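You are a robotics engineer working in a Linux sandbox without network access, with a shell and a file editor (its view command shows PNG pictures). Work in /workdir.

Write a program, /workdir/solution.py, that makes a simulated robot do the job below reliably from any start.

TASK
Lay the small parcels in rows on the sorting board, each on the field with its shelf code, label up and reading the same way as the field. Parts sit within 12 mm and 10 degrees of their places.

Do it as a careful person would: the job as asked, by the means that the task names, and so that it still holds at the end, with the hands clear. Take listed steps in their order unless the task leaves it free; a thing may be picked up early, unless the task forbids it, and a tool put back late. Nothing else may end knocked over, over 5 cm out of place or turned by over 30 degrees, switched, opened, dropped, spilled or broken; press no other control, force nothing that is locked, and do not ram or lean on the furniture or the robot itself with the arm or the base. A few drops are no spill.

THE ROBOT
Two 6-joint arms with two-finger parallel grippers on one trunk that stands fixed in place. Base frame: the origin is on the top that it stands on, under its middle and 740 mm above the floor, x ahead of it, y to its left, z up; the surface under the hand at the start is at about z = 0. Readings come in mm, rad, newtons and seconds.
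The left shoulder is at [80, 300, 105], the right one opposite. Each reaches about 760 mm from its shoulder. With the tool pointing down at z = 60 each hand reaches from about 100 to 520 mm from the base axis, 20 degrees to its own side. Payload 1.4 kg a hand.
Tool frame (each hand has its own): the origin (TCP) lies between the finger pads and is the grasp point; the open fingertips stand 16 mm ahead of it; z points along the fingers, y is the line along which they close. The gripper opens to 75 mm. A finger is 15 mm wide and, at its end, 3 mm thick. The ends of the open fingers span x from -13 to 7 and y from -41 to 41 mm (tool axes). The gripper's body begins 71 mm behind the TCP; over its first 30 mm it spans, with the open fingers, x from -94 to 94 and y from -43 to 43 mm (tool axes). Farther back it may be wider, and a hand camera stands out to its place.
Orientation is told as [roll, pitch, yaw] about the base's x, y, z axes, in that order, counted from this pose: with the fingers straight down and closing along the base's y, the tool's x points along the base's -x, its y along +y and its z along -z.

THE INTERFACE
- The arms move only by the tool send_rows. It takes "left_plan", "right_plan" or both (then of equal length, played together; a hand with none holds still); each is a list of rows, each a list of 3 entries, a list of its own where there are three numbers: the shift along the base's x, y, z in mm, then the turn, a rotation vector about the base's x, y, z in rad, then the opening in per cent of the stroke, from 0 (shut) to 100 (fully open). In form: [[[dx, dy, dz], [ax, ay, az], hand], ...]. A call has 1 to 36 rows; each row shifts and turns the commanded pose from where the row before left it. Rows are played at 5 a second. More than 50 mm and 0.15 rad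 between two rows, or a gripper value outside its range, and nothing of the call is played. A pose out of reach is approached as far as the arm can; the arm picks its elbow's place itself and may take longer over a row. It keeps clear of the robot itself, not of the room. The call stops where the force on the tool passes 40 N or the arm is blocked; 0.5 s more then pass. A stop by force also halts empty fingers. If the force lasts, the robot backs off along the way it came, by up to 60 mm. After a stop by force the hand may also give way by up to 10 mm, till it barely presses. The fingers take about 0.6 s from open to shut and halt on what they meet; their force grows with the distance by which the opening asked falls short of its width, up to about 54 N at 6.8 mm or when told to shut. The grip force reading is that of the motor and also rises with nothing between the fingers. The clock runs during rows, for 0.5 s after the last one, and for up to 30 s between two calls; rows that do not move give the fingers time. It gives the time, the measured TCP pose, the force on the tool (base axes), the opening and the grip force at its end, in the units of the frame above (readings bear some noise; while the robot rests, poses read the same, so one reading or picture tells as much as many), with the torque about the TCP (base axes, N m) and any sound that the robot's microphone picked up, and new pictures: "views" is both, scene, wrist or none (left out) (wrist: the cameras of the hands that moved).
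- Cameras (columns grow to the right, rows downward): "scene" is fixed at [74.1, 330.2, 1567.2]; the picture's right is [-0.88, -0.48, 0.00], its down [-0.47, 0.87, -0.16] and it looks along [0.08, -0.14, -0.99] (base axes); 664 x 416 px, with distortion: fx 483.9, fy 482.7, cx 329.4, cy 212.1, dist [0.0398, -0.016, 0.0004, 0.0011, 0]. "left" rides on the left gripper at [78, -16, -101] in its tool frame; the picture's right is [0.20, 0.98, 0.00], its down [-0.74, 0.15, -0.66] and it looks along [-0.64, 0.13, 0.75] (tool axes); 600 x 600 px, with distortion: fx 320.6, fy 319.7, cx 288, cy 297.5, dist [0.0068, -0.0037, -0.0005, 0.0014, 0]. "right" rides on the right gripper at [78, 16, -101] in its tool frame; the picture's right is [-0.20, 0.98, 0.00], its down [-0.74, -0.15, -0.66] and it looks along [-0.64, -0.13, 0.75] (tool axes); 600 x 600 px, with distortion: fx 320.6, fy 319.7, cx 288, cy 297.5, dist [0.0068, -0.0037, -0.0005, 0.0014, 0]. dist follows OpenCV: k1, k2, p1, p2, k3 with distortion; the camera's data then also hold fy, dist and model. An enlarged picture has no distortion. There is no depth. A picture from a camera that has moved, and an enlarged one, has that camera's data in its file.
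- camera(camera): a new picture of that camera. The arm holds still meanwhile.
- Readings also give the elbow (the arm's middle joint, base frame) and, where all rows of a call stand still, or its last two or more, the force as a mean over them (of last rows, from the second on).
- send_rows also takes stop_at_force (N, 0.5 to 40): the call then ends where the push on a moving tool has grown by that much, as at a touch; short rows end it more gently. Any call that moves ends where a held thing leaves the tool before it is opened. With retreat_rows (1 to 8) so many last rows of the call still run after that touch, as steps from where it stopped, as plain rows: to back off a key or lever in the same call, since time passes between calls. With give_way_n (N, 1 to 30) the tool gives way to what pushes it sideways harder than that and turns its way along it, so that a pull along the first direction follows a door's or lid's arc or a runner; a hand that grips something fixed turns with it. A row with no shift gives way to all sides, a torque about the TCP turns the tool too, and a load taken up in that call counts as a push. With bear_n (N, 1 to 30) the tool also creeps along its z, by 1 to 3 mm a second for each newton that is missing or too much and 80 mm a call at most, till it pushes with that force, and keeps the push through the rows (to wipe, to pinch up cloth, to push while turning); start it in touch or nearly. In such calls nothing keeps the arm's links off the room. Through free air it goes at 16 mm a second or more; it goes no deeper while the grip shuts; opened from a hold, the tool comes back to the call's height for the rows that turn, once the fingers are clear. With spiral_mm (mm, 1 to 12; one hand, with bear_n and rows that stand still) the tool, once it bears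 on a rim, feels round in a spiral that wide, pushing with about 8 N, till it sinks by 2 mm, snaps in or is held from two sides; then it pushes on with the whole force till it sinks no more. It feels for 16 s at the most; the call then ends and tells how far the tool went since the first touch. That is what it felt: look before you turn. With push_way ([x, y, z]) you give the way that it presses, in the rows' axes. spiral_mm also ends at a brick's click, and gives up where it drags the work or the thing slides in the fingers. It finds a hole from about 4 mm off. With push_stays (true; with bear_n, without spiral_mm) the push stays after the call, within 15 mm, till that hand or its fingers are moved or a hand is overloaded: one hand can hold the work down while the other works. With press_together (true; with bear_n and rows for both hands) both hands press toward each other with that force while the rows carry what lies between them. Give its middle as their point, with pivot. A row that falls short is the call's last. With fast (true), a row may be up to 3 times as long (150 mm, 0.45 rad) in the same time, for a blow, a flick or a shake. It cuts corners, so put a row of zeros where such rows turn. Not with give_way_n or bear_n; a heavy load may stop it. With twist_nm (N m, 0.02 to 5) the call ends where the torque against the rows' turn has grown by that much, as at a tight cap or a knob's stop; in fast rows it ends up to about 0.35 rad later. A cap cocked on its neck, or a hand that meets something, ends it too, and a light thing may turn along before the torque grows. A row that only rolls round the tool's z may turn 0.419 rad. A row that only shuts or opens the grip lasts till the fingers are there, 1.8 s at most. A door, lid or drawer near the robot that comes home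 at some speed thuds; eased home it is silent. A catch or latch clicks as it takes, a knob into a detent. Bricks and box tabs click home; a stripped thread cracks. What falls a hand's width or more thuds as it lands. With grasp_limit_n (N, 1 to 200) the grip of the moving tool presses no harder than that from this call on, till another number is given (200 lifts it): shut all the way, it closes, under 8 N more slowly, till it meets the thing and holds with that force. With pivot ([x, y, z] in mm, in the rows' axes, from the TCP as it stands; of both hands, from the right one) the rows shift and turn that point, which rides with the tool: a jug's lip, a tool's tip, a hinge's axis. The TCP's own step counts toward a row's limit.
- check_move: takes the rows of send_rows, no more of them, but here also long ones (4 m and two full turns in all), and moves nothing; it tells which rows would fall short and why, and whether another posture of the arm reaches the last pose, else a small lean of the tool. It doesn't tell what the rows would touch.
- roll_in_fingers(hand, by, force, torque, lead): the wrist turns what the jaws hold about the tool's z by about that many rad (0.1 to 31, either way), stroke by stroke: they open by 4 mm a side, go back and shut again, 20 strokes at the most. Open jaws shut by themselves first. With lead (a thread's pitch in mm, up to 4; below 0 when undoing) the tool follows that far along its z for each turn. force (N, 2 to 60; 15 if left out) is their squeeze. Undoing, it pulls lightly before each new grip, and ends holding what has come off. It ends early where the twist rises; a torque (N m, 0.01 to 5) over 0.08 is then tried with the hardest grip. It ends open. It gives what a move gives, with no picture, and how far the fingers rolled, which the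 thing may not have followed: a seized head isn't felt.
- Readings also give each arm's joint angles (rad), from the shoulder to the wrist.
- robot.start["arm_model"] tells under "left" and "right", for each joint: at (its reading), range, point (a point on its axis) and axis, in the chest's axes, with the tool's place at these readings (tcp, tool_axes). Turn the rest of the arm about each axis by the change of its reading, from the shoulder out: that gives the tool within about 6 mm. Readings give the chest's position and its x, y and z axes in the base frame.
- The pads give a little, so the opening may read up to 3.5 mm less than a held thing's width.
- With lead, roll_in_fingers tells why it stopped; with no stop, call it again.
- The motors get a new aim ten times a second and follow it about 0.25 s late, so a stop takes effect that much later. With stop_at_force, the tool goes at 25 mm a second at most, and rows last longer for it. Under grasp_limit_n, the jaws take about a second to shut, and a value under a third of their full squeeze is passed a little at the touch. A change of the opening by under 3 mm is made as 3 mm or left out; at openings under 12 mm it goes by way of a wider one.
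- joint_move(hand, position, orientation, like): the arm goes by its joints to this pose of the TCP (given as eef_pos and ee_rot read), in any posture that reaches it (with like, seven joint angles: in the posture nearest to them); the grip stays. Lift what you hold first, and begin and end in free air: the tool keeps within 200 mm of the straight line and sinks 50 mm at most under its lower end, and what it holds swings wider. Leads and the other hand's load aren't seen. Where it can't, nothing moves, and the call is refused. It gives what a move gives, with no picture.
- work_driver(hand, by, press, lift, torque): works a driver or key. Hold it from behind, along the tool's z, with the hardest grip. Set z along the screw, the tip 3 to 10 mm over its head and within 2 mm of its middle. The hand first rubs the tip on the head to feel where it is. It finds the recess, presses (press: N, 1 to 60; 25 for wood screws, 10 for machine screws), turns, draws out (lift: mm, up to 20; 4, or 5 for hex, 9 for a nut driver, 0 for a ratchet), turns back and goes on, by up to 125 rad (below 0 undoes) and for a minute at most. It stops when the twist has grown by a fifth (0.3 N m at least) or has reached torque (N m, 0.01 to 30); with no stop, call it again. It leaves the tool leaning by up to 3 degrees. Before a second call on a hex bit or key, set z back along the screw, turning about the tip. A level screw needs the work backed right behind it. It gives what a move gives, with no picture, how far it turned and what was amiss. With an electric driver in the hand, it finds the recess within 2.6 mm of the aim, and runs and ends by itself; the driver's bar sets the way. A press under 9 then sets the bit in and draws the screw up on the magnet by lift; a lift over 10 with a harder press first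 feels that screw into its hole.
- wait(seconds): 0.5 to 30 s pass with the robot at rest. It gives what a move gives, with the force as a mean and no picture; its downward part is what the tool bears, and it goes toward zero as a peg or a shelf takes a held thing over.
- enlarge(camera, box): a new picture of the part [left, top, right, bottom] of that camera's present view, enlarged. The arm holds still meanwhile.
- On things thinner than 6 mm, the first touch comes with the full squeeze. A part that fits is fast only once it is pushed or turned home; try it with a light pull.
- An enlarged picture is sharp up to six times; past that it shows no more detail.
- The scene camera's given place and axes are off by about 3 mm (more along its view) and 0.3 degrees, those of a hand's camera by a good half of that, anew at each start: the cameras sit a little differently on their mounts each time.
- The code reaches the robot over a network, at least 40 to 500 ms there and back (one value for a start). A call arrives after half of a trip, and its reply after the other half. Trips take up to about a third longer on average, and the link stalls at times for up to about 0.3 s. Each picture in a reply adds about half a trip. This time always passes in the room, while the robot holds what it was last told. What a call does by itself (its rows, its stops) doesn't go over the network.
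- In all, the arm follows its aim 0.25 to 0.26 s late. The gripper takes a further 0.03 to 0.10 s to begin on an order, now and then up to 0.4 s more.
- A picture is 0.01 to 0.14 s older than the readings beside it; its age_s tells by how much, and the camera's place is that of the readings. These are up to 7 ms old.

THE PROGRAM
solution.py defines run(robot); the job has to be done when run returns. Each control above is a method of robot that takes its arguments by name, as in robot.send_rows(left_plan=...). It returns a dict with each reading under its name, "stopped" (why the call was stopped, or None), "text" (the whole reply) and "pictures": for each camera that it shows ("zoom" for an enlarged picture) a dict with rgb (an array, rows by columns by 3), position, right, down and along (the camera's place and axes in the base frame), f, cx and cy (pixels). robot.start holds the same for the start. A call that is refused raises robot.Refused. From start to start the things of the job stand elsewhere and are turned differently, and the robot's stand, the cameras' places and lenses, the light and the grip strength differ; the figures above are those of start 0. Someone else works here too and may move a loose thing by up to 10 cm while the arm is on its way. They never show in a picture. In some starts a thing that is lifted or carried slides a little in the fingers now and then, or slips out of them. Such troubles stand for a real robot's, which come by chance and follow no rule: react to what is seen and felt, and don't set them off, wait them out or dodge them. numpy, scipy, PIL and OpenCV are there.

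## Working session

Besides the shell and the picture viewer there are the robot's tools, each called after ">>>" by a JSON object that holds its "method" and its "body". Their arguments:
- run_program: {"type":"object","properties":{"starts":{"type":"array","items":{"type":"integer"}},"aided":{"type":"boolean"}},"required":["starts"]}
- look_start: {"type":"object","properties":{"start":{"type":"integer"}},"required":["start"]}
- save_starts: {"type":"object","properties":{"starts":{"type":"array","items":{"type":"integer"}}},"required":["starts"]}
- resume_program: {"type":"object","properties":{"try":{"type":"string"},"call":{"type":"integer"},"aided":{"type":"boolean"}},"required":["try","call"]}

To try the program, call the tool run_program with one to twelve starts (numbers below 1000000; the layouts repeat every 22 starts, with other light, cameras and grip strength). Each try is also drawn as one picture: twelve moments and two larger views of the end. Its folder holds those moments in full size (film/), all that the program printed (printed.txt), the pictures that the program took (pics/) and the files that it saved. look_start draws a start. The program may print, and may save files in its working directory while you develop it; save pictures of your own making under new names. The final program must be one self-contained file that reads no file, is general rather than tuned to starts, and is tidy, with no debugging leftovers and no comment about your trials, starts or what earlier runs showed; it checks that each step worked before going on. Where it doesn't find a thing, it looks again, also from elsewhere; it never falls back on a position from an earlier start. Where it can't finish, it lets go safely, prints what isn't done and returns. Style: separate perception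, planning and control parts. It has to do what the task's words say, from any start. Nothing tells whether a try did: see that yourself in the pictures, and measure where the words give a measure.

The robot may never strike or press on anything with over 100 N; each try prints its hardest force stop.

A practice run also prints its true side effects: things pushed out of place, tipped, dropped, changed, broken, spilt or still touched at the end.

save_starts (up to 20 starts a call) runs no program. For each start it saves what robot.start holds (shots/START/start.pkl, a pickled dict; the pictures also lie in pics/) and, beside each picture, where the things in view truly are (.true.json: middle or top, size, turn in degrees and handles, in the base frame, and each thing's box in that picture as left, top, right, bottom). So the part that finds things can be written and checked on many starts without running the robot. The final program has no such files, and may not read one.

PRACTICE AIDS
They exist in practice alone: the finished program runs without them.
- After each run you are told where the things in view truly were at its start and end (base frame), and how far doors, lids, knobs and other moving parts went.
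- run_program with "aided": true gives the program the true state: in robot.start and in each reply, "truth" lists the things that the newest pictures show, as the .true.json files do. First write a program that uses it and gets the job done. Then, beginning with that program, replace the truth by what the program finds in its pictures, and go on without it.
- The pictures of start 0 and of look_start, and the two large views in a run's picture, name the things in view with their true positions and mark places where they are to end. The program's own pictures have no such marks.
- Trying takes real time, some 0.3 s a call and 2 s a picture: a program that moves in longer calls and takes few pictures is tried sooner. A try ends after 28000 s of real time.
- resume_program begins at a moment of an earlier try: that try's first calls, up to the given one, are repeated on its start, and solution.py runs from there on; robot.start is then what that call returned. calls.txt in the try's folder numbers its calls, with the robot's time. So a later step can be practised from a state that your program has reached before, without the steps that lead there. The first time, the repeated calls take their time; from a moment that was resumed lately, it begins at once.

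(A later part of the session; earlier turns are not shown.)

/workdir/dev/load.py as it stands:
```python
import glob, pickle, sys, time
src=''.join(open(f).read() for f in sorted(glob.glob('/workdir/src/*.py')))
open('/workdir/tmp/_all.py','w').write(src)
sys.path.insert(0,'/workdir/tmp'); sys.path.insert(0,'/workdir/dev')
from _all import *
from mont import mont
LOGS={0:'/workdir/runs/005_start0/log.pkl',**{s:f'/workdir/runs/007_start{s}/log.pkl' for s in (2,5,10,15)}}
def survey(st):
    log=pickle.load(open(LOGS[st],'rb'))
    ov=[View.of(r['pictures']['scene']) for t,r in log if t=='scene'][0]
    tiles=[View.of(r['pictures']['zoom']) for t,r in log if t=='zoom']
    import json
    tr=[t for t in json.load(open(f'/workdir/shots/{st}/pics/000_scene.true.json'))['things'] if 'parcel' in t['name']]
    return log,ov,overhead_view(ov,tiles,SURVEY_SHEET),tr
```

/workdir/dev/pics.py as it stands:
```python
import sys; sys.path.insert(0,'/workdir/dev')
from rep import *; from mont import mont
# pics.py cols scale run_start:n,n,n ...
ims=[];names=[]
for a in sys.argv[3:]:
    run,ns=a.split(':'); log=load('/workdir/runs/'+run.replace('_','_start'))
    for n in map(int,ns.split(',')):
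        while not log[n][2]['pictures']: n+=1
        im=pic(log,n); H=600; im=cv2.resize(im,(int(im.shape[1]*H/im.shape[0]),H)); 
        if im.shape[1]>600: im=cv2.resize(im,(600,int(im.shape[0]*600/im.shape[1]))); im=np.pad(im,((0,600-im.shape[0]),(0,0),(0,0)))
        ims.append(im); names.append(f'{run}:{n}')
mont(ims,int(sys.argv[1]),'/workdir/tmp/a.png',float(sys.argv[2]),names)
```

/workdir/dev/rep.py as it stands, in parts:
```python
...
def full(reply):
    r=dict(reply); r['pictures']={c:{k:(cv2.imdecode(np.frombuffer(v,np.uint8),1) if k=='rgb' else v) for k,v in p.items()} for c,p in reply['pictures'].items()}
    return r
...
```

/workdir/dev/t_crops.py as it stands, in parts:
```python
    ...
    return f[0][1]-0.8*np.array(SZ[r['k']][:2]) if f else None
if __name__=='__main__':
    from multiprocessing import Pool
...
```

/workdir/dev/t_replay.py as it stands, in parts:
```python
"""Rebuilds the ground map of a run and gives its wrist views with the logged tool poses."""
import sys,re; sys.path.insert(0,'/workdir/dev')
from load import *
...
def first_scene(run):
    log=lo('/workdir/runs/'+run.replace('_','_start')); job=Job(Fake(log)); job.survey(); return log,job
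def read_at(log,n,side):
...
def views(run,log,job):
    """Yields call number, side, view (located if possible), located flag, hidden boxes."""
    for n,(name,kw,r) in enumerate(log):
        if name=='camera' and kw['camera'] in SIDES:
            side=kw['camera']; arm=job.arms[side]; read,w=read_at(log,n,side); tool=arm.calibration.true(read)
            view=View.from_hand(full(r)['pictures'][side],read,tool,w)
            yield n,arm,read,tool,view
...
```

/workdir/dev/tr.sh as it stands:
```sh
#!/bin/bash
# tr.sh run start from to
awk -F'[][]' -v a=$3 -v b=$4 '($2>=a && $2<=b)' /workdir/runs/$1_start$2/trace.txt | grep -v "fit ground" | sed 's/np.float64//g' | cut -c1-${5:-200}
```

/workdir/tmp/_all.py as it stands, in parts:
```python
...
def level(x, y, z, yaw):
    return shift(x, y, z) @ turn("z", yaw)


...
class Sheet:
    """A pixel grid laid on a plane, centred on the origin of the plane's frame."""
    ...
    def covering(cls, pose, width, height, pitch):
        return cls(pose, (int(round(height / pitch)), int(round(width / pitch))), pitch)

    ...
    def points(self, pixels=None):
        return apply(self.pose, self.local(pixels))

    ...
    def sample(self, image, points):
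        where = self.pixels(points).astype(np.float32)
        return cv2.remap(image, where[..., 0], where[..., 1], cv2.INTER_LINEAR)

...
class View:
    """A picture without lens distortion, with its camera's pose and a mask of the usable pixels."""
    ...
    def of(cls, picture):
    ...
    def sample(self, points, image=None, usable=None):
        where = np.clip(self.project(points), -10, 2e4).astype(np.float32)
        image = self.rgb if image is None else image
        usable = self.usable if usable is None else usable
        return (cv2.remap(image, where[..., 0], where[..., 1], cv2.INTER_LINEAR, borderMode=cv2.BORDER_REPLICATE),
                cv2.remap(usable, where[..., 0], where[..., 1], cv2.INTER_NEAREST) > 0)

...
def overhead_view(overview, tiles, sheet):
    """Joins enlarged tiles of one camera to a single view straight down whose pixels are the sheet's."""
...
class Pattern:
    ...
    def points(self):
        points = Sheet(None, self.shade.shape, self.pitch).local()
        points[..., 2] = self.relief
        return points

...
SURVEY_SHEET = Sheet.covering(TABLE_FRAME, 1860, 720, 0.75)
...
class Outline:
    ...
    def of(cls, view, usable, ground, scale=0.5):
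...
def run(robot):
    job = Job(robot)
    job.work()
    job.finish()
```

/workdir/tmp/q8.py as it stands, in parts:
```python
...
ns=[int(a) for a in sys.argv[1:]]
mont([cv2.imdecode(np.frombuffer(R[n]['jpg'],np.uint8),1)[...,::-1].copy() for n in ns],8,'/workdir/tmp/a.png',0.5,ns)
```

```bash
cd /workdir; grep -nE "MOVE|SETBACK|SWEEP|INSPECT|survey" runs/016_start49/trace.txt | cut -d: -f2- | cut -c1-150 | head -70
```

```text
[14] survey 11
[26] survey 12
[26] INSPECT None (266.4,622.1,53.5 y124.9 t0.0) sideways 
[31] SETBACK a parcel isn't where it was expected
[43] survey 11
[55] survey 13
[55] INSPECT None (432.7,-56.6,48.6 y105.6 t0.0) sideways 
[58] MOVE None tip right tip from (450.0,-55.4,49.5 y-75.5 t0.0) to (336.0,140.0,45.7 y0.0 t60.2) grasp (0.0,0.0,-13.0 y90.0 t10.0) cost 6.1 real 193
[73] INSPECT None (345.4,139.1,41.1 y-0.1 t0.0) top 
[79] SETBACK a parcel isn't where it was expected
[91] survey 10
[103] survey 12
[103] INSPECT None (74.4,533.4,50.2 y167.6 t0.0) sideways 
[106] MOVE None clear left clear from (80.6,535.9,47.8 y168.4 t0.0) to (345.0,-35.0,47.8 y90.0 t0.0) grasp (0.0,0.0,-13.0 y0.0 t0.0) cost 5.1 real 324
[108] INSPECT None (265.3,492.3,50.1 y68.5 t0.0) sideways 
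[110] MOVE None tip left tip from (256.1,491.2,51.4 y-105.4 t0.0) to (345.0,-28.4,47.2 y-90.0 t60.5) grasp (0.0,0.0,-13.0 y0.0 t0.0) cost 4.8 real 342
[123] INSPECT None (276.7,61.8,50.1 y-92.3 t0.0) top 
[125] MOVE None tip left tip from (279.1,28.6,51.2 y-84.2 t0.0) to (275.0,77.9,52.0 y-90.0 t65.9) grasp (0.0,0.0,-13.0 y0.0 t0.0) cost 4.9 real 386
[138] INSPECT None (283.2,59.7,50.1 y-91.8 t0.0) top 
[140] MOVE None tip left tip from (270.9,29.4,51.4 y-93.5 t0.0) to (275.0,77.6,51.6 y-90.0 t65.1) grasp (0.0,0.0,-13.0 y0.0 t0.0) cost 6.2 real 426
[152] INSPECT None (276.1,68.6,59.0 y-89.7 t0.0) top 
[154] MOVE None tip left tip from (281.4,41.4,59.8 y-73.5 t0.0) to (275.0,77.0,55.2 y-90.0 t60.2) grasp (0.0,0.0,-13.0 y0.0 t0.0) cost 4.9 real 469
[166] INSPECT None (345.3,-35.5,54.0 y-90.0 t0.0) top 
[168] MOVE None tip left tip from (349.6,-26.1,53.4 y-88.7 t0.0) to (345.0,-27.8,48.2 y-90.0 t60.2) grasp (0.0,0.0,-13.0 y90.0 t10.0) cost 5.1 real 51
[180] INSPECT None (312.2,68.2,50.1 y-90.0 t0.0) top 
[182] INSPECT None (259.3,627.1,50.4 y107.9 t0.0) sideways 
[184] SETBACK a parcel isn't where it was expected
[197] survey 11
[209] survey 12
[209] INSPECT None (74.3,533.7,49.5 y167.5 t0.0) sideways 
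[212] MOVE None clear left clear from (80.3,534.9,46.9 y170.0 t0.0) to (345.0,-35.0,46.9 y90.0 t0.0) grasp (0.0,0.0,-13.0 y0.0 t0.0) cost 5.1 real 621
[214] INSPECT None (256.4,625.9,50.1 y108.0 t0.0) sideways 
[216] SETBACK a parcel isn't where it was expected
[228] survey 11
[240] survey 11
[240] SWEEP
[287] INSPECT None (75.1,533.5,51.0 y166.7 t0.0) sideways 
[289] MOVE 11-4 place left place from (220.5,-40.0,42.0 y-77.1 t0.0) to (379.0,270.7,47.0 y89.8 t0.0) grasp (0.0,0.0,-13.0 y0.0 t0.0) cost 4.1 real 83
[302] SETBACK a parcel can't be set down
[321] survey 10
[333] survey 11
[333] INSPECT None (74.4,533.6,49.3 y167.6 t0.0) sideways 
[336] MOVE None clear left clear from (80.5,534.5,46.7 y169.7 t0.0) to (345.0,-35.0,46.7 y90.0 t0.0) grasp (0.0,0.0,-13.0 y0.0 t0.0) cost 5.1 real 978
[338] MOVE 8-5 place left place from (193.7,755.8,42.0 y103.1 t0.0) to (239.3,342.0,47.0 y89.8 t0.0) grasp (0.0,-15.0,-13.0 y-90.0 t10.0) cost 7.7 rea
[352] MOVE 11-6 place right rest from (382.2,-280.5,42.0 y35.9 t0.0) to (345.0,-35.0,42.0 y90.0 t0.0) grasp (0.0,0.0,-13.0 y0.0 t0.0) cost 9.6 real 10
[368] MOVE 11-6 place left place from (345.5,-33.7,43.6 y90.7 t0.0) to (379.5,412.7,48.6 y89.8 t0.0) grasp (0.0,0.0,-13.0 y-90.0 t10.0) cost 4.7 real 
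[385] MOVE 11-5 place left rest from (446.0,689.4,42.0 y4.0 t0.0) to (345.0,-70.0,42.0 y135.0 t0.0) grasp (-0.0,-15.0,-13.0 y90.0 t30.0) cost 14.7 rea
[400] MOVE 11-5 place left place from (345.1,-74.2,29.9 y134.9 t0.0) to (379.3,341.7,34.9 y89.8 t0.0) grasp (0.0,0.0,-4.9 y0.0 t0.0) cost 4.8 real 112
[414] MOVE 8-6 place right rest from (203.0,-295.6,42.0 y-118.8 t0.0) to (345.0,-35.0,42.0 y0.0 t0.0) grasp (0.0,0.0,-13.0 y0.0 t0.0) cost 11.0 real 1
[430] MOVE 8-6 place left place from (343.7,-33.8,40.3 y0.1 t0.0) to (239.6,413.0,45.3 y89.8 t0.0) grasp (0.0,0.0,-13.0 y0.0 t0.0) cost 5.2 real 1191
[447] MOVE 11-3 place right rest from (415.8,-167.3,42.0 y-62.6 t0.0) to (345.0,-70.0,42.0 y-45.0 t0.0) grasp (0.0,0.0,-13.0 y0.0 t0.0) cost 9.9 real 
[463] MOVE 11-3 place left place from (344.7,-70.3,36.3 y-44.8 t0.0) to (378.7,199.8,41.3 y89.8 t0.0) grasp (0.0,0.0,-11.3 y0.0 t0.0) cost 4.8 real 12
[478] SETBACK a parcel can't be set down
[496] survey 11
[508] survey 11
[508] INSPECT None (74.4,533.3,49.4 y167.4 t0.0) sideways 
[511] MOVE None clear left clear from (80.6,534.9,47.0 y169.4 t0.0) to (275.0,-140.0,47.0 y45.0 t0.0) grasp (0.0,0.0,-13.0 y-90.0 t20.0) cost 7.1 real
[513] MOVE 8-3 place left rest from (346.5,778.6,42.0 y-68.2 t0.0) to (275.0,175.0,47.0 y-45.0 t0.0) grasp (-0.0,-15.0,-13.0 y90.0 t30.0) cost 13.6 re
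[527] MOVE 8-3 place left place from (274.7,171.8,59.1 y-44.8 t0.0) to (238.8,200.0,59.1 y89.8 t0.0) grasp (0.0,0.0,-13.0 y0.0 t0.0) cost 4.1 real 137
[541] MOVE 11-2 place left place from (311.0,78.6,50.1 y94.8 t0.0) to (378.5,128.8,50.1 y89.8 t0.0) grasp (0.0,0.0,-13.0 y0.0 t0.0) cost 4.1 real 1407
[555] MOVE 11-1 place left rest from (76.8,525.9,47.0 y-11.4 t0.0) to (240.0,105.0,52.0 y135.0 t0.0) grasp (0.0,0.0,-13.0 y0.0 t0.0) cost 10.0 real 14
[570] MOVE 11-1 place left place from (238.4,105.0,55.4 y135.6 t0.0) to (378.2,57.8,55.4 y89.8 t0.0) grasp (0.0,0.0,-13.0 y0.0 t0.0) cost 4.4 real 147
[584] MOVE 8-1 place left place from (414.8,569.6,42.0 y106.8 t0.0) to (238.3,58.0,47.0 y89.8 t0.0) grasp (0.0,0.0,-13.0 y-90.0 t10.0) cost 4.3 real 1
[598] MOVE 8-2 place right place from (199.2,-163.2,42.0 y33.0 t0.0) to (238.6,129.0,47.0 y89.8 t0.0) grasp (0.0,0.0,-13.0 y-90.0 t10.0) cost 5.9 real
[614] MOVE 11-4 place left place from (219.1,-42.1,46.5 y-77.5 t0.0) to (379.0,270.7,51.8 y89.8 t0.0) grasp (0.0,0.0,-13.0 y-90.0 t20.0) cost 5.9 real
[630] SETBACK a parcel can't be set down
[651] survey 11
[663] survey 11
[663] MOVE 11-1 place left place from (385.5,62.5,42.0 y89.4 t0.0) to (378.2,57.8,42.0 y89.8 t0.0) grasp (0.0,0.0,-12.0 y0.0 t0.0) cost 5.8 real 1663
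[679] MOVE 11-3 place left place from (346.1,-71.2,38.2 y-44.7 t0.0) to (378.7,199.8,43.2 y89.8 t0.0) grasp (0.0,0.0,-13.0 y-90.0 t20.0) cost 5.9 real
```

```bash
cd /workdir; dev/tr.sh 016 49 14 31 170 | grep -v rows | cut -c1-170 | head -60; cat > dev/ohv.py <<'EOF'
"""Overhead view of a survey: RUN_START CALL [x0 x1 y0 y1]"""
import sys; sys.path.insert(0,'/workdir/dev')
from t_replay import *
def ohv(run,n):
    log=lo('/workdir/runs/'+run.replace('_','_start'))
    i=n
    while log[i][0]!='camera' or log[i][1]['camera']!='scene': i-=1
    j=i+1
    while j<len(log) and log[j][0]=='enlarge': j+=1
    vs=[View.of(next(iter(full(r)['pictures'].values()))) for _,_,r in log[i:j]]
    return overhead_view(vs[0],vs[1:],SURVEY_SHEET),log
if __name__=='__main__':
    view,log=ohv(sys.argv[1],int(sys.argv[2]))
    x0,x1,y0,y1=map(float,sys.argv[3:7]) if len(sys.argv)>3 else (-50,560,-850,900)
    sh=Sheet.covering(level((x0+x1)/2,(y0+y1)/2,42,-np.pi/2),y1-y0,x1-x0,max((y1-y0)/1400,0.35))
    cv2.imwrite('/workdir/tmp/a.png',view.sample(sh.points())[0][...,::-1])
EOF
python3 dev/ohv.py 016_49 14 -50 560 -400 900
```

```text
[14] survey 11
[14]     8-6 (203.0,-295.7,42.0 y-118.8 t0.0) [52.  92.2 42. ] guess   true 8-6 [202.0, -303.0, 20.0] y-119.0 t0
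[14]     8-2 (199.2,-163.2,42.0 y33.0 t0.0) [ 49.5 106.7  42. ] guess   true 8-2 [198.0, -169.0, 21.0] y33.0 t0
[14]     11-4 (220.6,-38.6,42.0 y-75.6 t0.0) [49.6 84.9 42. ] guess   true 11-4 [218.0, -44.0, 24.0] y-75.0 t0
[14]     11-3 (415.8,-167.3,42.0 y-62.7 t0.0) [ 44.4 104.3  42. ] guess   true 11-3 [416.0, -174.0, 19.0] y-62.0 t0
[14]     8-5 (193.6,755.8,42.0 y103.1 t0.0) [ 47.4 114.9  42. ] guess   true 8-5 [189.0, 748.0, 23.0] y103.0 t0
[14]     8-1 (414.8,569.6,42.0 y106.8 t0.0) [ 52.4 113.4  42. ] guess   true 8-1 [408.0, 561.0, 25.0] y107.0 t0
[14]     11-5 (446.0,689.4,42.0 y4.0 t0.0) [52.  96.7 42. ] guess   true 11-5 [445.0, 689.0, 16.0] y4.0 t0
[14]     8-3 (346.5,778.5,42.0 y-68.2 t0.0) [45.  88.3 42. ] guess   true 8-3 [339.0, 766.0, 27.0] y-68.0 t0
[14]     11-6 (382.2,-280.4,42.0 y35.9 t0.0) [46.9 95.2 42. ] guess   true 11-6 [381.0, -286.0, 22.0] y36.0 t0
[14]     None (254.8,491.4,50.1 y75.4 t0.0) [ 48.8 109.2  50.1]   suspected true 11-2 [250.0, 485.0, 27.0] y-146.0 t90
[14]     None (432.6,-56.6,49.6 y105.7 t0.0) [35.6 98.8 49.6]   suspected true 8-4 [428.0, -61.0, 27.0] y-122.0 t90
[26] survey 12
[26]     8-6 (203.1,-295.6,42.0 y-118.8 t0.0) [52.  92.2 42. ] guess   true 8-6 [202.0, -303.0, 20.0] y-119.0 t0
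[26]     8-2 (199.2,-163.2,42.0 y33.0 t0.0) [ 49.5 106.7  42. ] guess   true 8-2 [198.0, -169.0, 21.0] y33.0 t0
[26]     11-4 (220.6,-38.6,42.0 y-75.7 t0.0) [49.6 84.9 42. ] guess   true 11-4 [218.0, -44.0, 24.0] y-75.0 t0
[26]     11-3 (415.8,-167.3,42.0 y-62.6 t0.0) [ 44.4 104.3  42. ] guess   true 11-3 [416.0, -174.0, 19.0] y-62.0 t0
[26]     8-5 (193.7,755.8,42.0 y103.1 t0.0) [ 47.4 114.9  42. ] guess   true 8-5 [189.0, 748.0, 23.0] y103.0 t0
[26]     8-1 (414.8,569.6,42.0 y106.8 t0.0) [ 52.4 113.4  42. ] guess   true 8-1 [408.0, 561.0, 25.0] y107.0 t0
[26]     11-5 (446.0,689.5,42.0 y4.0 t0.0) [52.  96.7 42. ] guess   true 11-5 [445.0, 689.0, 16.0] y4.0 t0
[26]     8-3 (346.5,778.6,42.0 y-68.2 t0.0) [45.  88.3 42. ] guess   true 8-3 [339.0, 766.0, 27.0] y-68.0 t0
[26]     11-6 (382.2,-280.5,42.0 y35.9 t0.0) [46.9 95.2 42. ] guess   true 11-6 [381.0, -286.0, 22.0] y36.0 t0
[26]     None (266.4,622.1,53.5 y124.9 t0.0) [59.8 95.3 53.5]   suspected true 11-2 [250.0, 485.0, 27.0] y-146.0 t90
[26]     None (432.6,-56.6,47.7 y105.2 t0.0) [36.3 99.4 47.7]   suspected true 8-4 [428.0, -61.0, 27.0] y-122.0 t90
[26]     None (74.4,533.4,49.7 y167.5 t0.0) [49.5 94.5 49.7]   suspected true 11-1 [72.0, 531.0, 17.0] y-11.0 t0
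[26] INSPECT None (266.4,622.1,53.5 y124.9 t0.0) sideways 
[28]    -> (238.3,58.0,130.0 y0.0 t0.0) err [-2.7  0.6 -0.1] [-0.2 -0.2 -0.4]
[29]    located l (238.9,65.1,129.2 y103.3 t1.9) miss [ 3.3  6.5 -0.7] [ 1.9 -0.6 -2.1]
[30]    -> (312.2,556.5,115.0 y0.0 t0.0) err [ 2.5 -3.2 -0.2] [0.1 0.5 0.1]
[31]    located l (322.0,552.6,115.0 y103.7 t2.0) miss [ 7.3 -0.7  0.3] [-1.9 -1.3 -0. ]
[31]      outline [-14.   14.6  -1.6] [ 0.   0.  17.5] [57.9 92.4 52. ] support [-0.31  0.99]
[31]   examine None -> None true 11-2 [250.0, 485.0, 27.0] y-146.0 t90
[31] SETBACK a parcel isn't where it was expected
```

View /workdir/tmp/a.png

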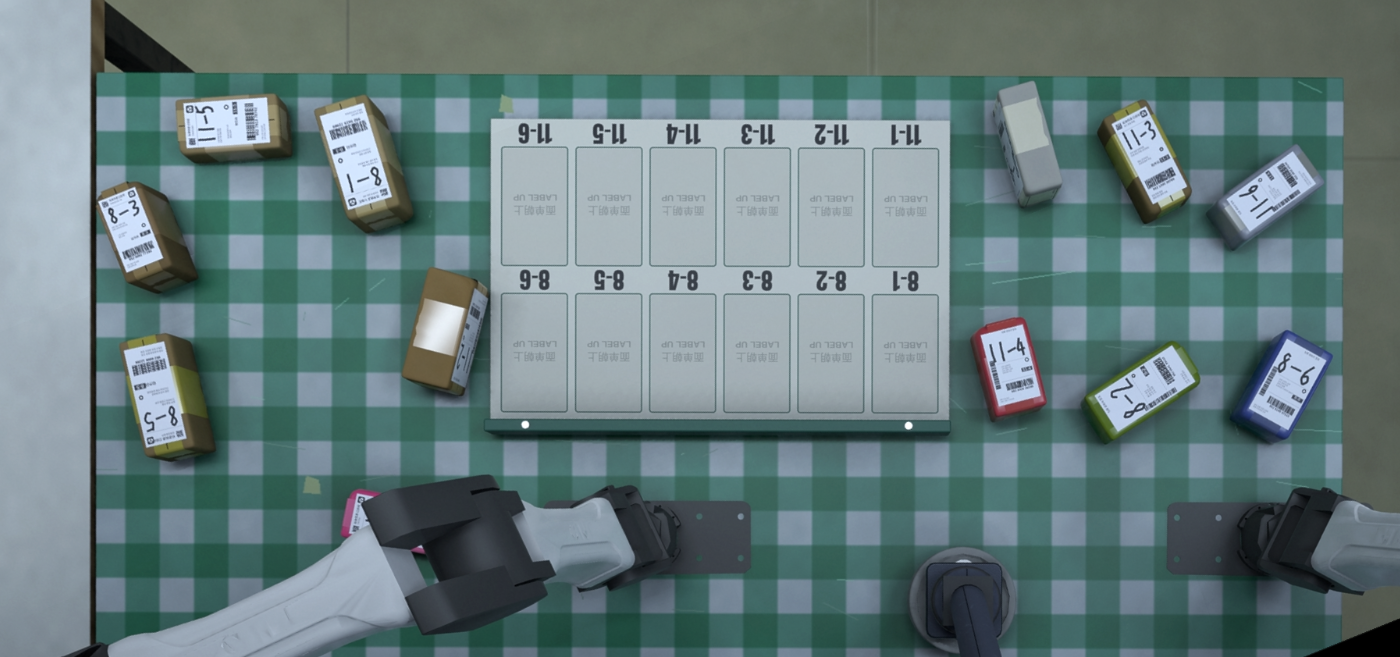

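```bash
cd /workdir; python3 dev/ohv.py 016_49 26 -50 560 -400 900; cp tmp/a.png tmp/b.png; dev/tr.sh 016 49 55 79 170 | grep -v rows | grep -v "guess" | cut -c1-190;  python3 dev/pics.py 4 0.8 016_49:57,61,74,79,105,107,109,124
```

```text
[55] survey 13
[55]     None (432.7,-56.6,48.6 y105.6 t0.0) [35.9 99.1 48.6]   suspected true 8-4 [428.0, -61.0, 27.0] y-122.0 t90
[55]     None (257.3,625.2,51.3 y104.3 t0.0) [ 50.5 100.5  51.3]   suspected true 11-2 [250.0, 485.0, 27.0] y-146.0 t90
[55]     None (74.3,533.5,50.5 y167.6 t0.0) [49.5 94.1 50.5]   suspected true 11-1 [72.0, 531.0, 17.0] y-11.0 t0
[55]     None (264.3,492.5,49.4 y69.7 t0.0) [49.6 92.4 49.4]   suspected true 11-2 [250.0, 485.0, 27.0] y-146.0 t90
[55] INSPECT None (432.7,-56.6,48.6 y105.6 t0.0) sideways 
[57]    -> (411.3,20.4,117.9 y-2.6 t10.0) err [1.6 0.5 1.6] [-0.3 -0.1  0.2]
[58]    located l (413.0,27.1,120.0 y-4.1 t10.9) miss [0.1 6.2 0.4] [-0.4 -0.5 -0.1]
[58]      outline [17.3  1.3  1. ] [ 0.   0.  -1.1] [ 37.1 100.7  49.5] support [0.61 0.83]
[58]   print share 0.0
[58]   examine None -> ('(450.0,-55.4,49.5 y104.5 t0.0)', [37.1, 100.7, 49.5], False) true 8-4 [428.0, -61.0, 27.0] y-122.0 t90
[58]   print share 0.06635412910205554
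[58] MOVE None tip right tip from (450.0,-55.4,49.5 y-75.5 t0.0) to (336.0,140.0,45.7 y0.0 t60.2) grasp (0.0,0.0,-13.0 y90.0 t10.0) cost 6.1 real 193
[60]    -> (238.3,58.0,130.0 y61.2 t6.0) err [-2.7  2.2 -1.8] [-0.2  0.2 -0. ]
[61]    located r (231.8,69.6,125.0 y37.9 t6.8) miss [-3.8  9.4 -3.2] [ 0.2 -1.5 -4.9]
[62]    -> (450.0,-55.4,115.5 y24.5 t13.9) err [ 1.9 -3.2  1.3] [-0.2  0.1  0. ]
[63]    located r (450.6,-58.7,120.8 y29.0 t14.2) miss [-1.3 -0.1  3.9] [ 0.8 -0.3  0.3]
[63]      outline [-8.1  2.2  0.8] [0.  0.  1.3] [ 37.9 106.8  50.3] support [0.88 0.89]
[63]   print share 0.0
[63]   examine None -> ('(441.9,-53.2,50.3 y-74.2 t0.0)', [37.9, 106.8, 50.3], False) true 8-4 [428.0, -61.0, 27.0] y-122.0 t90
[64]    -> (441.9,-53.2,77.3 y15.8 t10.0) err [ 1.8 -0.  -2. ] [-0.   0.1 -0.5]
[64]    sight (441.9,-53.2,50.3 y-74.2 t0.0) true 8-4 [428.0, -61.0, 27.0] y-122.0 t90
[65]    -> (441.9,-53.2,37.3 y15.8 t10.0) err [-0.9  0.4  1.3] [ 0.2 -0.3 -0.2]
[65]    sight (441.9,-53.2,50.3 y-74.2 t0.0) true 8-4 [428.0, -61.0, 27.0] y-122.0 t90
[66]   held (-2.8,0.0,-11.3 y-90.0 t10.3) [ 36.1 106.8  50.3] tip to (335.9,140.0,46.5 y0.0 t60.2)
[67]    -> (346.0,139.3,120.7 y-72.3 t60.7) err [-1.6  2.1 -8.3] [-0.5  1.2  0.1]
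[68]    located r (344.1,141.2,107.5 y-73.0 t59.2) miss [-0.3 -0.2 -5. ] [-0.5  0.1  0.5]
[69]    -> (346.0,139.3,80.2 y-72.3 t60.7) err [0.1 0.9 8.5] [ 0.8 -0.6  0.3]
[70]    -> (346.0,139.3,40.2 y-72.3 t60.7) err [-0.2 -0.6  0.1] [-0.5 -0.1 -0.1]
[72]    -> (295.8,138.6,40.3 y-73.4 t60.8) err [ 3.7 -0.6 -2.6] [ 0.2 -0.3 -0.3]
[73]    -> (299.4,138.0,141.6 y-73.5 t61.1) err [-1.6 -1.6 -4.6] [-0.6  0.   0. ]
[73] INSPECT None (345.4,139.1,41.1 y-0.1 t0.0) top 
[74]    -> (297.8,136.5,141.6 y-74.5 t61.0) err [-0.2  0.5  0.8] [0.2 0.  0. ]
[78]    -> (345.4,139.1,115.0 y0.0 t0.0) err [ 2.3 -1.9  2.4] [-0.5 -0.3  0.6]
[79]    located l (347.6,136.2,118.4 y-3.0 t0.9) miss [-0.1 -1.   1.1] [-0.1 -0.3  0.1]
[79]      outline [-12.1 -10.9  -1.1] [0.  0.  4.5] [ 47.4 104.   35. ] support [0.05 1.  ]
[79]   examine None -> None true 8-4 [351.0, 120.0, 32.0] y0.0 t157
[79] SETBACK a parcel isn't where it was expected
```

View /workdir/tmp/b.png

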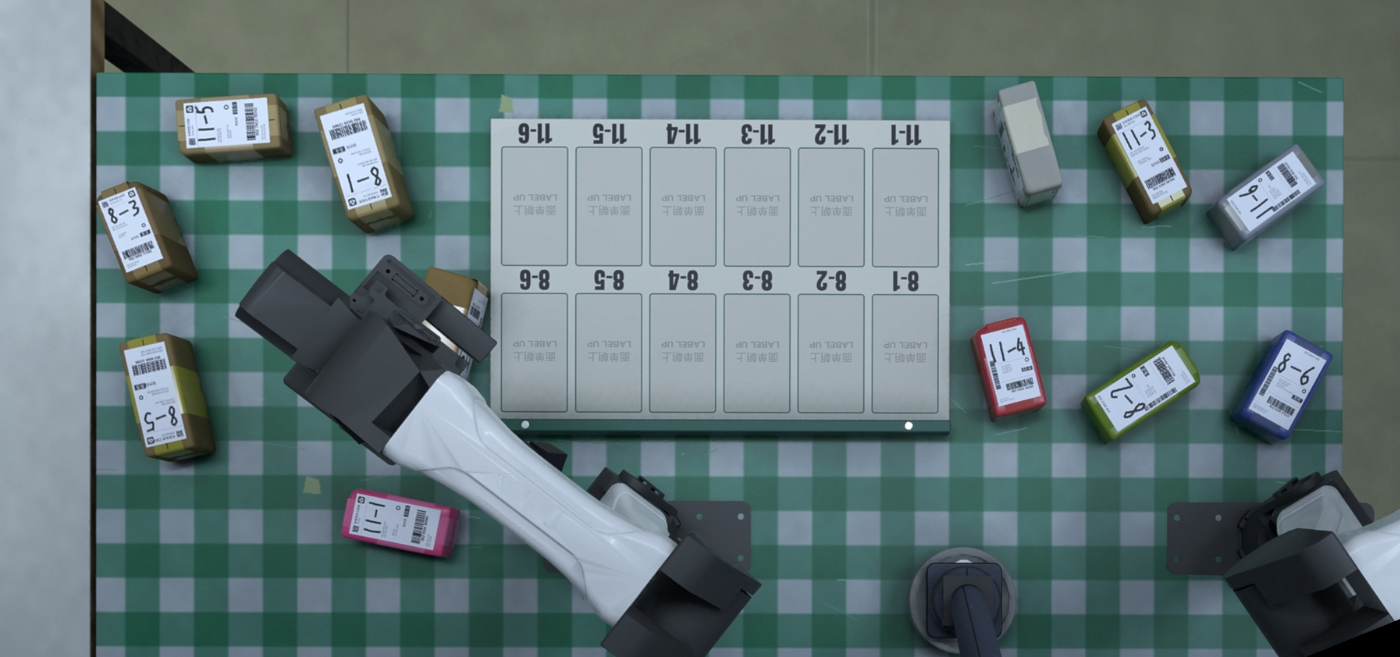

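```bash
cd /workdir; python3 dev/pics.py 4 0.75 016_49:58,63,79,106,108,110,125,140; dev/tr.sh 016 49 103 182 170 | grep -E "examine|share|outline|held|MOVE|INSPECT" | cut -c1-170
```

```text
[103] INSPECT None (74.4,533.4,50.2 y167.6 t0.0) sideways 
[106]      outline [ 6.2  2.5 -2.4] [0.  0.  0.8] [45.4 95.3 47.8] support [0.64 0.92]
[106]   print share 0.1180952380952381
[106]   examine None -> ('(80.6,535.9,47.8 y168.4 t0.0)', [45.4, 95.3, 47.8], False) true 11-1 [72.0, 531.0, 17.0] y-11.0 t0
[106]   print share 0.0
[106] MOVE None clear left clear from (80.6,535.9,47.8 y168.4 t0.0) to (345.0,-35.0,47.8 y90.0 t0.0) grasp (0.0,0.0,-13.0 y0.0 t0.0) cost 5.1 real 324
[108]   examine None -> ('(77.2,529.4,47.8 y-11.2 t0.0)', [42.5, 91.2, 47.8], [(25, '11-1'), (23, '11-4')]) true 11-1 [72.0, 531.0, 17.0] y-11.0 t0
[108] INSPECT None (265.3,492.3,50.1 y68.5 t0.0) sideways 
[110]      outline [-9.2 -1.1  1.3] [0.  0.  6.2] [ 50.4 101.6  51.4] support [0.78 1.  ]
[110]   print share 0.0
[110]   examine None -> ('(256.1,491.2,51.4 y74.6 t0.0)', [50.4, 101.6, 51.4], False) true 11-2 [250.0, 485.0, 27.0] y-146.0 t90
[110]   print share 0.08462062698773284
[110] MOVE None tip left tip from (256.1,491.2,51.4 y-105.4 t0.0) to (345.0,-28.4,47.2 y-90.0 t60.5) grasp (0.0,0.0,-13.0 y0.0 t0.0) cost 4.8 real 342
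[112]      outline [-3.3 -0.5  0.6] [0.  0.  0.5] [ 49.2 105.9  51.9] support [0.94 1.  ]
[112]   print share 0.0
[112]   examine None -> ('(252.8,490.7,51.9 y-104.8 t0.0)', [49.2, 105.9, 51.9], False) true 11-2 [250.0, 485.0, 27.0] y-146.0 t90
[115]   held (1.0,0.0,-14.9 y-90.0 t0.1) [ 45.1 105.9  51.9] tip to (275.0,76.9,52.2 y-90.0 t60.2)
[123] INSPECT None (276.7,61.8,50.1 y-92.3 t0.0) top 
[125]      outline [  2.4 -33.2   1.1] [0.  0.  8.1] [ 54.7 109.8  46.2] support [0.82 0.88]
[125]   print share 0.0
[125]   examine None -> ('(279.1,28.6,51.2 y-84.2 t0.0)', [54.7, 109.8, 46.2], False) true 11-2 [277.0, 21.0, 32.0] y-85.0 t90
[125] MOVE None tip left tip from (279.1,28.6,51.2 y-84.2 t0.0) to (275.0,77.9,52.0 y-90.0 t65.9) grasp (0.0,0.0,-13.0 y0.0 t0.0) cost 4.9 real 386
[127]      outline [0.  0.3 0.3] [0.  0.  1.3] [ 53.3 112.3  46.5] support [0.89 0.98]
[127]   print share 0.0
[127]   examine None -> ('(279.1,28.9,51.5 y-83.0 t0.0)', [53.3, 112.3, 46.5], False) true 11-2 [277.0, 21.0, 32.0] y-85.0 t90
[130]   held (-0.3,0.0,-14.1 y-90.0 t0.3) [ 45.1 112.3  46.5] tip to (275.0,77.6,51.6 y-90.0 t65.0)
[138] INSPECT None (283.2,59.7,50.1 y-91.8 t0.0) top 
[140]      outline [-12.3 -30.3   1.3] [ 0.   0.  -1.7] [ 53.5 111.7  46.4] support [0.91 0.95]
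[140]   print share 0.007165495383767397
[140]   examine None -> ('(270.9,29.4,51.4 y-93.5 t0.0)', [53.5, 111.7, 46.4], False) true 11-2 [270.0, 22.0, 28.0] y-93.0 t180
[140] MOVE None tip left tip from (270.9,29.4,51.4 y-93.5 t0.0) to (275.0,77.6,51.6 y-90.0 t65.1) grasp (0.0,0.0,-13.0 y0.0 t0.0) cost 6.2 real 426
[142]      outline [-0.6 -1.6  0.5] [0.  0.  2.2] [ 56.7 110.9  46.9] support [0.92 0.99]
[142]   print share 0.010312004230565839
[142]   examine None -> ('(270.3,27.9,51.9 y-91.3 t0.0)', [56.7, 110.9, 46.9], False) true 11-2 [270.0, 22.0, 28.0] y-93.0 t180
[145]   held (14.6,0.0,-15.7 y-90.0 t0.1) [ 54.  110.9  46.9] tip to (275.0,78.2,52.8 y-90.0 t66.4)
[152] INSPECT None (276.1,68.6,59.0 y-89.7 t0.0) top 
[154]      outline [  5.3 -27.2   0.8] [ 0.   0.  16.2] [ 52.8 107.6  54.8] support [0.85 0.95]
[154]   print share 0.010958503798947984
[154]   examine None -> ('(281.4,41.4,59.8 y-73.5 t0.0)', [52.8, 107.6, 54.8], False) true 11-2 [277.0, 78.0, 35.0] y-79.0 t98
[154] MOVE None tip left tip from (281.4,41.4,59.8 y-73.5 t0.0) to (275.0,77.0,55.2 y-90.0 t60.2) grasp (0.0,0.0,-13.0 y0.0 t0.0) cost 4.9 real 469
[156]      outline [ 2.5 -4.1 -0.1] [ 0.   0.  -2.9] [ 55.  105.4  54.7] support [0.92 1.  ]
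[156]   print share 0.0018371961560203504
[156]   examine None -> ('(283.9,37.3,59.7 y-76.5 t0.0)', [55.0, 105.4, 54.7], False) true 11-2 [277.0, 78.0, 35.0] y-79.0 t98
[159]   held (-0.5,0.0,-14.2 y-90.0 t0.2) [ 54.  105.4  54.7] tip to (345.0,-27.7,50.5 y-90.0 t61.2)
[166] INSPECT None (345.3,-35.5,54.0 y-90.0 t0.0) top 
[168]      outline [ 4.3  9.3 -0.6] [0.  0.  1.3] [ 49.8 105.8  53.4] support [0.91 1.  ]
[168]   print share 0.0
[168]   examine None -> ('(349.6,-26.1,53.4 y-88.7 t0.0)', [49.8, 105.8, 53.4], False) true 11-2 [277.0, 78.0, 35.0] y-79.0 t98
[168] MOVE None tip left tip from (349.6,-26.1,53.4 y-88.7 t0.0) to (345.0,-27.8,48.2 y-90.0 t60.2) grasp (0.0,0.0,-13.0 y90.0 t10.0) cost 5.1 real 510
[170]      outline [0.5 0.3 0. ] [0.  0.  0.4] [ 48.5 107.4  53.5] support [0.94 1.  ]
[170]   print share 0.0
[170]   examine None -> ('(350.1,-25.8,53.5 y-88.2 t0.0)', [48.5, 107.4, 53.5], False) true 11-2 [277.0, 78.0, 35.0] y-79.0 t98
[173]   held (-1.7,0.0,-10.7 y-90.0 t10.5) [ 45.1 107.4  53.5] tip to (310.0,77.6,52.6 y-90.0 t60.2)
[180] INSPECT None (312.2,68.2,50.1 y-90.0 t0.0) top 
[182]   examine None -> ('(311.1,78.9,50.1 y94.7 t0.0)', [54.8, 109.2, 45.1], [(43, '11-2'), (35, '11-1')]) true 11-2 [309.0, 73.0, 28.0] y95.0 t0
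[182] INSPECT None (259.3,627.1,50.4 y107.9 t0.0) sideways 
```

View /workdir/tmp/a.png

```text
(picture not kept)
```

```bash
cd /workdir; cat src/35_outlines.py; sed -n '/^class Ground/,$p' src/20_table.py
```

```text
# ======================================================================================
# Perception: outlines of parcels that show no label
# ======================================================================================

EDGE_RADIUS = 4.0


@dataclass(eq=False)
class Outline:
    """A view's evidence for things: +1 where something covers the ground, -1 where it is bare."""
    view: View
    evidence: np.ndarray

    @classmethod
    def of(cls, view, usable, ground, scale=0.5):
        matrix = np.diag([scale, scale, 1.0]) @ view.matrix
        matrix[:2, 2] += (scale - 1) / 2
        rgb = cv2.resize(view.rgb, None, fx=scale, fy=scale, interpolation=cv2.INTER_AREA)
        usable = cv2.resize(usable, rgb.shape[1::-1], interpolation=cv2.INTER_NEAREST)
        small = View(rgb, view.pose, matrix, usable)
        pixels = np.stack(np.meshgrid(np.arange(rgb.shape[1]), np.arange(rgb.shape[0])), -1)
        points = small.on_plane(pixels, BOARD_TOP / 2)
        known = (MAP_SHEET.sample(ground.known.astype(np.float32), points) > 0.99) & (usable > 0)
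        if known.sum() < 500:
            return cls(small, np.zeros(known.shape, np.float32))
        on_board = MAP_SHEET.sample(ground.height, points) > BOARD_TOP / 2
        expected, colour = MAP_SHEET.sample(ground.colour, points), log_colour(blur(rgb, 0.7))
        source = np.dstack([hue(expected), np.ones(known.shape)])
        bare, inputs, outputs = known, source[known][::7], hue(colour)[known][::7]
        mixing = np.vstack([np.eye(2), np.median(outputs - inputs[:, :2], 0)])
        for width in (0.2, 0.1, 0.07, 0.07):
            trust = 1 / (1 + (np.linalg.norm(outputs - inputs @ mixing, axis=1) / width) ** 4)
            weighted = inputs * trust[:, None]
            anchor = 0.002 * trust.sum() * np.diag([1.0, 1.0, 0.0])
            mixing = np.linalg.solve(weighted.T @ inputs + anchor, weighted.T @ outputs + anchor[:, :2])
        tint = (source @ mixing).astype(np.float32)
        green = np.maximum(tint[..., 0] - np.percentile(tint[..., 0][known], 3), 0)
        off_green = cls._beyond(hue(colour)[..., 0], tint[..., 0]) / (0.07 + 0.35 * green)
        off_hue = np.hypot(off_green, cls._beyond(hue(colour)[..., 1], tint[..., 1]) / (0.1 + 0.15 * green))
        bare = known & (off_hue < 0.7)
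        light = expected.mean(-1) + masked_blur(colour.mean(-1) - expected.mean(-1), bare, 25)
        off_light = cls._beyond(colour.mean(-1), light.astype(np.float32))
        strange = np.maximum(off_hue, np.where(off_light > 0, off_light / 0.22, -off_light / np.where(on_board, 0.3, 1.2)))
        sure = np.where(on_board, 0.6, np.clip(green / 0.25, 0.2, 1.0))
        evidence = np.clip(2 * (strange - 1), -1, 1)
        return cls(small, (np.where(evidence < 0, evidence * sure, evidence) * known).astype(np.float32))

    @staticmethod
    def _beyond(value, expected):
        return value - np.clip(value, cv2.erode(expected, disc(1)), cv2.dilate(expected, disc(1)))

    def less(self, boxes, margin=2.0):
        return Outline(self.view, self.evidence * self.view.without(boxes, margin))

    def contour(self, box):
        """The outline in the picture of a box with rounded edges, or None if it isn't ahead."""
        corners = box.corners(-EDGE_RADIUS)
        depth = apply(inverse(self.view.pose), corners)[:, 2]
        if depth.min() < 25:
            return None
        angles = np.arange(8) * np.pi / 4
        ring = np.stack([np.cos(angles), np.sin(angles)], 1) * EDGE_RADIUS * self.view.matrix[0, 0]
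        pixels = (self.view.project(corners)[:, None] + ring / depth[:, None, None]).reshape(-1, 2)
        return cv2.convexHull(pixels.astype(np.float32))[:, 0]

    def scorer(self, near):
        """A function that sums the evidence, in square mm at the distance of a point, within a box's outline."""
        sums = np.cumsum(blur(self.evidence, 0.8), 1)
        steps = ((np.arange(24) + 0.5) / 24).astype(np.float32)[None, :, None]
        pitch = apply(inverse(self.view.pose), near)[2] / self.view.matrix[0, 0]

        def score(box):
            contour = self.contour(box)
            if contour is None:
                return 0.0
            sides = np.roll(contour, -1, 0) - contour
            where = contour[:, None] + steps * sides[:, None]
            along = cv2.remap(sums, where[..., 0] - 0.5, where[..., 1], cv2.INTER_LINEAR, borderMode=cv2.BORDER_REPLICATE)
            return float(along.mean(1) @ sides[:, 1] * pitch ** 2)

        return score

    def fit(self, guess, spread, ground):
        """The box resting near the guess that fits best, its size known to the spread."""
        score, floor = self.scorer(guess.pose[:3, 3]), ground.board.floor_at(guess.pose)

        def box_of(values):
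            size = np.maximum(values[3:], 20.0)
            return Box(level(values[0], values[1], floor + size[2], values[2] / 60), size)

        def cost(values):
            return 20 * np.sum(((values[3:] - guess.size) / spread) ** 2) - score(box_of(values))

        best = np.r_[guess.pose[:2, 3], 60 * yaw_of(guess.pose), guess.size]
        for step in (8.0, 3.0):
            simplex = best + np.vstack([np.zeros(6), step * np.eye(6)])
            best = minimize(cost, best, method="Nelder-Mead",
                            options=dict(initial_simplex=simplex, xatol=0.2, fatol=1.0, maxfev=500)).x
        return box_of(best)

    def support(self, box):
        """The mean evidence within a box's outline, and the share of it for which there is any."""
        whole, known, evidence = (Outline(self.view, image.astype(np.float32)).scorer(box.pose[:3, 3])(box)
                                  for image in (np.ones_like(self.evidence), self.evidence != 0, self.evidence))
        return evidence / max(whole, 1.0), known / max(whole, 1.0)

    def boxes(self, ground):
        """Boxes for the parcel-sized things that the evidence shows on the table, the clearest first."""
        boxes, rest = [], self
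        pitch = self.view.eye[2] / self.view.matrix[0, 0]
        for _ in range(14):
            heat = blur(rest.evidence, 16 / pitch)
            if heat.max() < 0.2:
                break
            peak = np.unravel_index(heat.argmax(), heat.shape)[::-1]
            middle = self.view.on_plane(peak, 35.0)
            guesses = [Box(level(*middle[:2], 50, yaw) @ shift(y=along), np.array([42.0, 98.0, 50.0]))
                       for yaw in np.arange(12) * np.pi / 12 for along in (-24, -12, 0, 12, 24)]
            box = rest.fit(max(guesses, key=rest.scorer(middle)), (12, 20, 4), ground)
            if box.size[0] > box.size[1]:
                box = Box(box.pose @ turn("z", np.pi / 2), box.size[[1, 0, 2]])
            if rest.support(box)[0] > 0.25 and 26 < box.size[0] < 70 and 40 < box.size[1] < 135 and box.pose[0, 3] > 0:
                boxes.append(box)
                rest = rest.less([box], 4.0)
            blank = np.ones(heat.shape, np.uint8)
            cv2.circle(blank, tuple(map(int, peak)), int(25 / pitch), 0, -1)
            rest = Outline(rest.view, rest.evidence * blank)
        return boxes


class Ground:
    """How the bare table and the empty board look from above; the hand cameras are located on it."""

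    def __init__(self, view, board, hidden):
        self.board, sheet = board, MAP_SHEET
        points = sheet.points().astype(np.float32)
        on_board = board.plate.distance(points) < 0.5
        points[on_board, 2] = BOARD_TOP
        rgb, seen = view.sample(points, blur(view.rgb, 0.8), view.without(hidden + [board.rail], 6))
        colour = log_colour(rgb)
        cloth = morph(cloth_mask(colour, seen, sheet.pitch), cv2.MORPH_CLOSE, 14) & seen & ~on_board
        model = repeat_pattern(colour, cloth)
        green, checks = (contrast(hue(c)[..., 0], seen & ~on_board, 4) for c in (colour, model))
        alike = (blur(green * checks, 10) > 0.5) & cloth
        self.table = self._extent(morph(alike, cv2.MORPH_OPEN, 8) | on_board, hue(colour)[..., 0] - hue(model)[..., 0])
        bare = seen & ~on_board & (np.linalg.norm(hue(colour) - hue(model), axis=-1) < 0.2) & alike
        model += masked_blur(colour - model, bare, 40)
        self.colour = np.where(on_board[..., None], colour, model)
        self.height = points[..., 2].copy()
        self.known = (self.table.distance(sheet.points()) < 0.01) & (seen | ~on_board)
        self.known &= board.rail.distance(sheet.points() + (0, 0, 1)) > 3

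    @staticmethod
    def _extent(mask, excess_green):
        mask = morph(mask, cv2.MORPH_DILATE, 8) & (np.abs(blur(excess_green, 1)) < 0.15) | mask
        pose, size = MAP_SHEET.frame_of(cv2.minAreaRect(np.argwhere(morph(mask, cv2.MORPH_OPEN, 6))[:, ::-1]))
        return Box(pose, np.r_[size, 40.0])

    def pattern(self, centre, radius=220):
        """The part of the map around a point, and its pose."""
        reach = int(radius / MAP_SHEET.pitch)
        middle = np.clip(MAP_SHEET.pixels(centre)[::-1], 0, np.array(MAP_SHEET.shape) - 1).astype(int)
        rows, columns = (np.arange(max(m - reach, 0), min(m + reach, n)) for m, n in zip(middle, MAP_SHEET.shape))
        window = np.ix_(rows, columns)
        pattern = Pattern(self.colour[window][..., :2].mean(-1), self.known[window], MAP_SHEET.pitch, self.height[window])
        return pattern, MAP_SHEET.pose @ shift(*MAP_SHEET.local((columns.mean(), rows.mean())))

    def locate(self, view, usable, reach):
        """The correction to a hand camera's pose, within a reach, that makes its view agree with the map, or None."""
        ahead = view.pose[:2, 2] / max(np.linalg.norm(view.pose[:2, 2]), 0.5)
        pattern, pose = self.pattern(np.r_[view.eye[:2] + 110 * ahead, 0.0])
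        for yaw in (None, 0.0, -0.08, 0.08):
            start = pose if yaw is None else pattern.search(view, usable, pose @ turn("z", yaw), reach)
            fit = pattern.fit(view, usable, start, (20, 20, 10, 0.08, 0.08, 0.08), (5, 3, 1.5))
            distance, angle = gap(pose, fit.pose)
            if fit.doubt is None:
                break
            if fit.agreement > 0.66 and np.all(fit.doubt < (1, 1, 1.5, 0.015, 0.015, 0.01)) and distance < reach and angle < 0.1 + reach / 400:
                return pose @ inverse(fit.pose)
        return None
```

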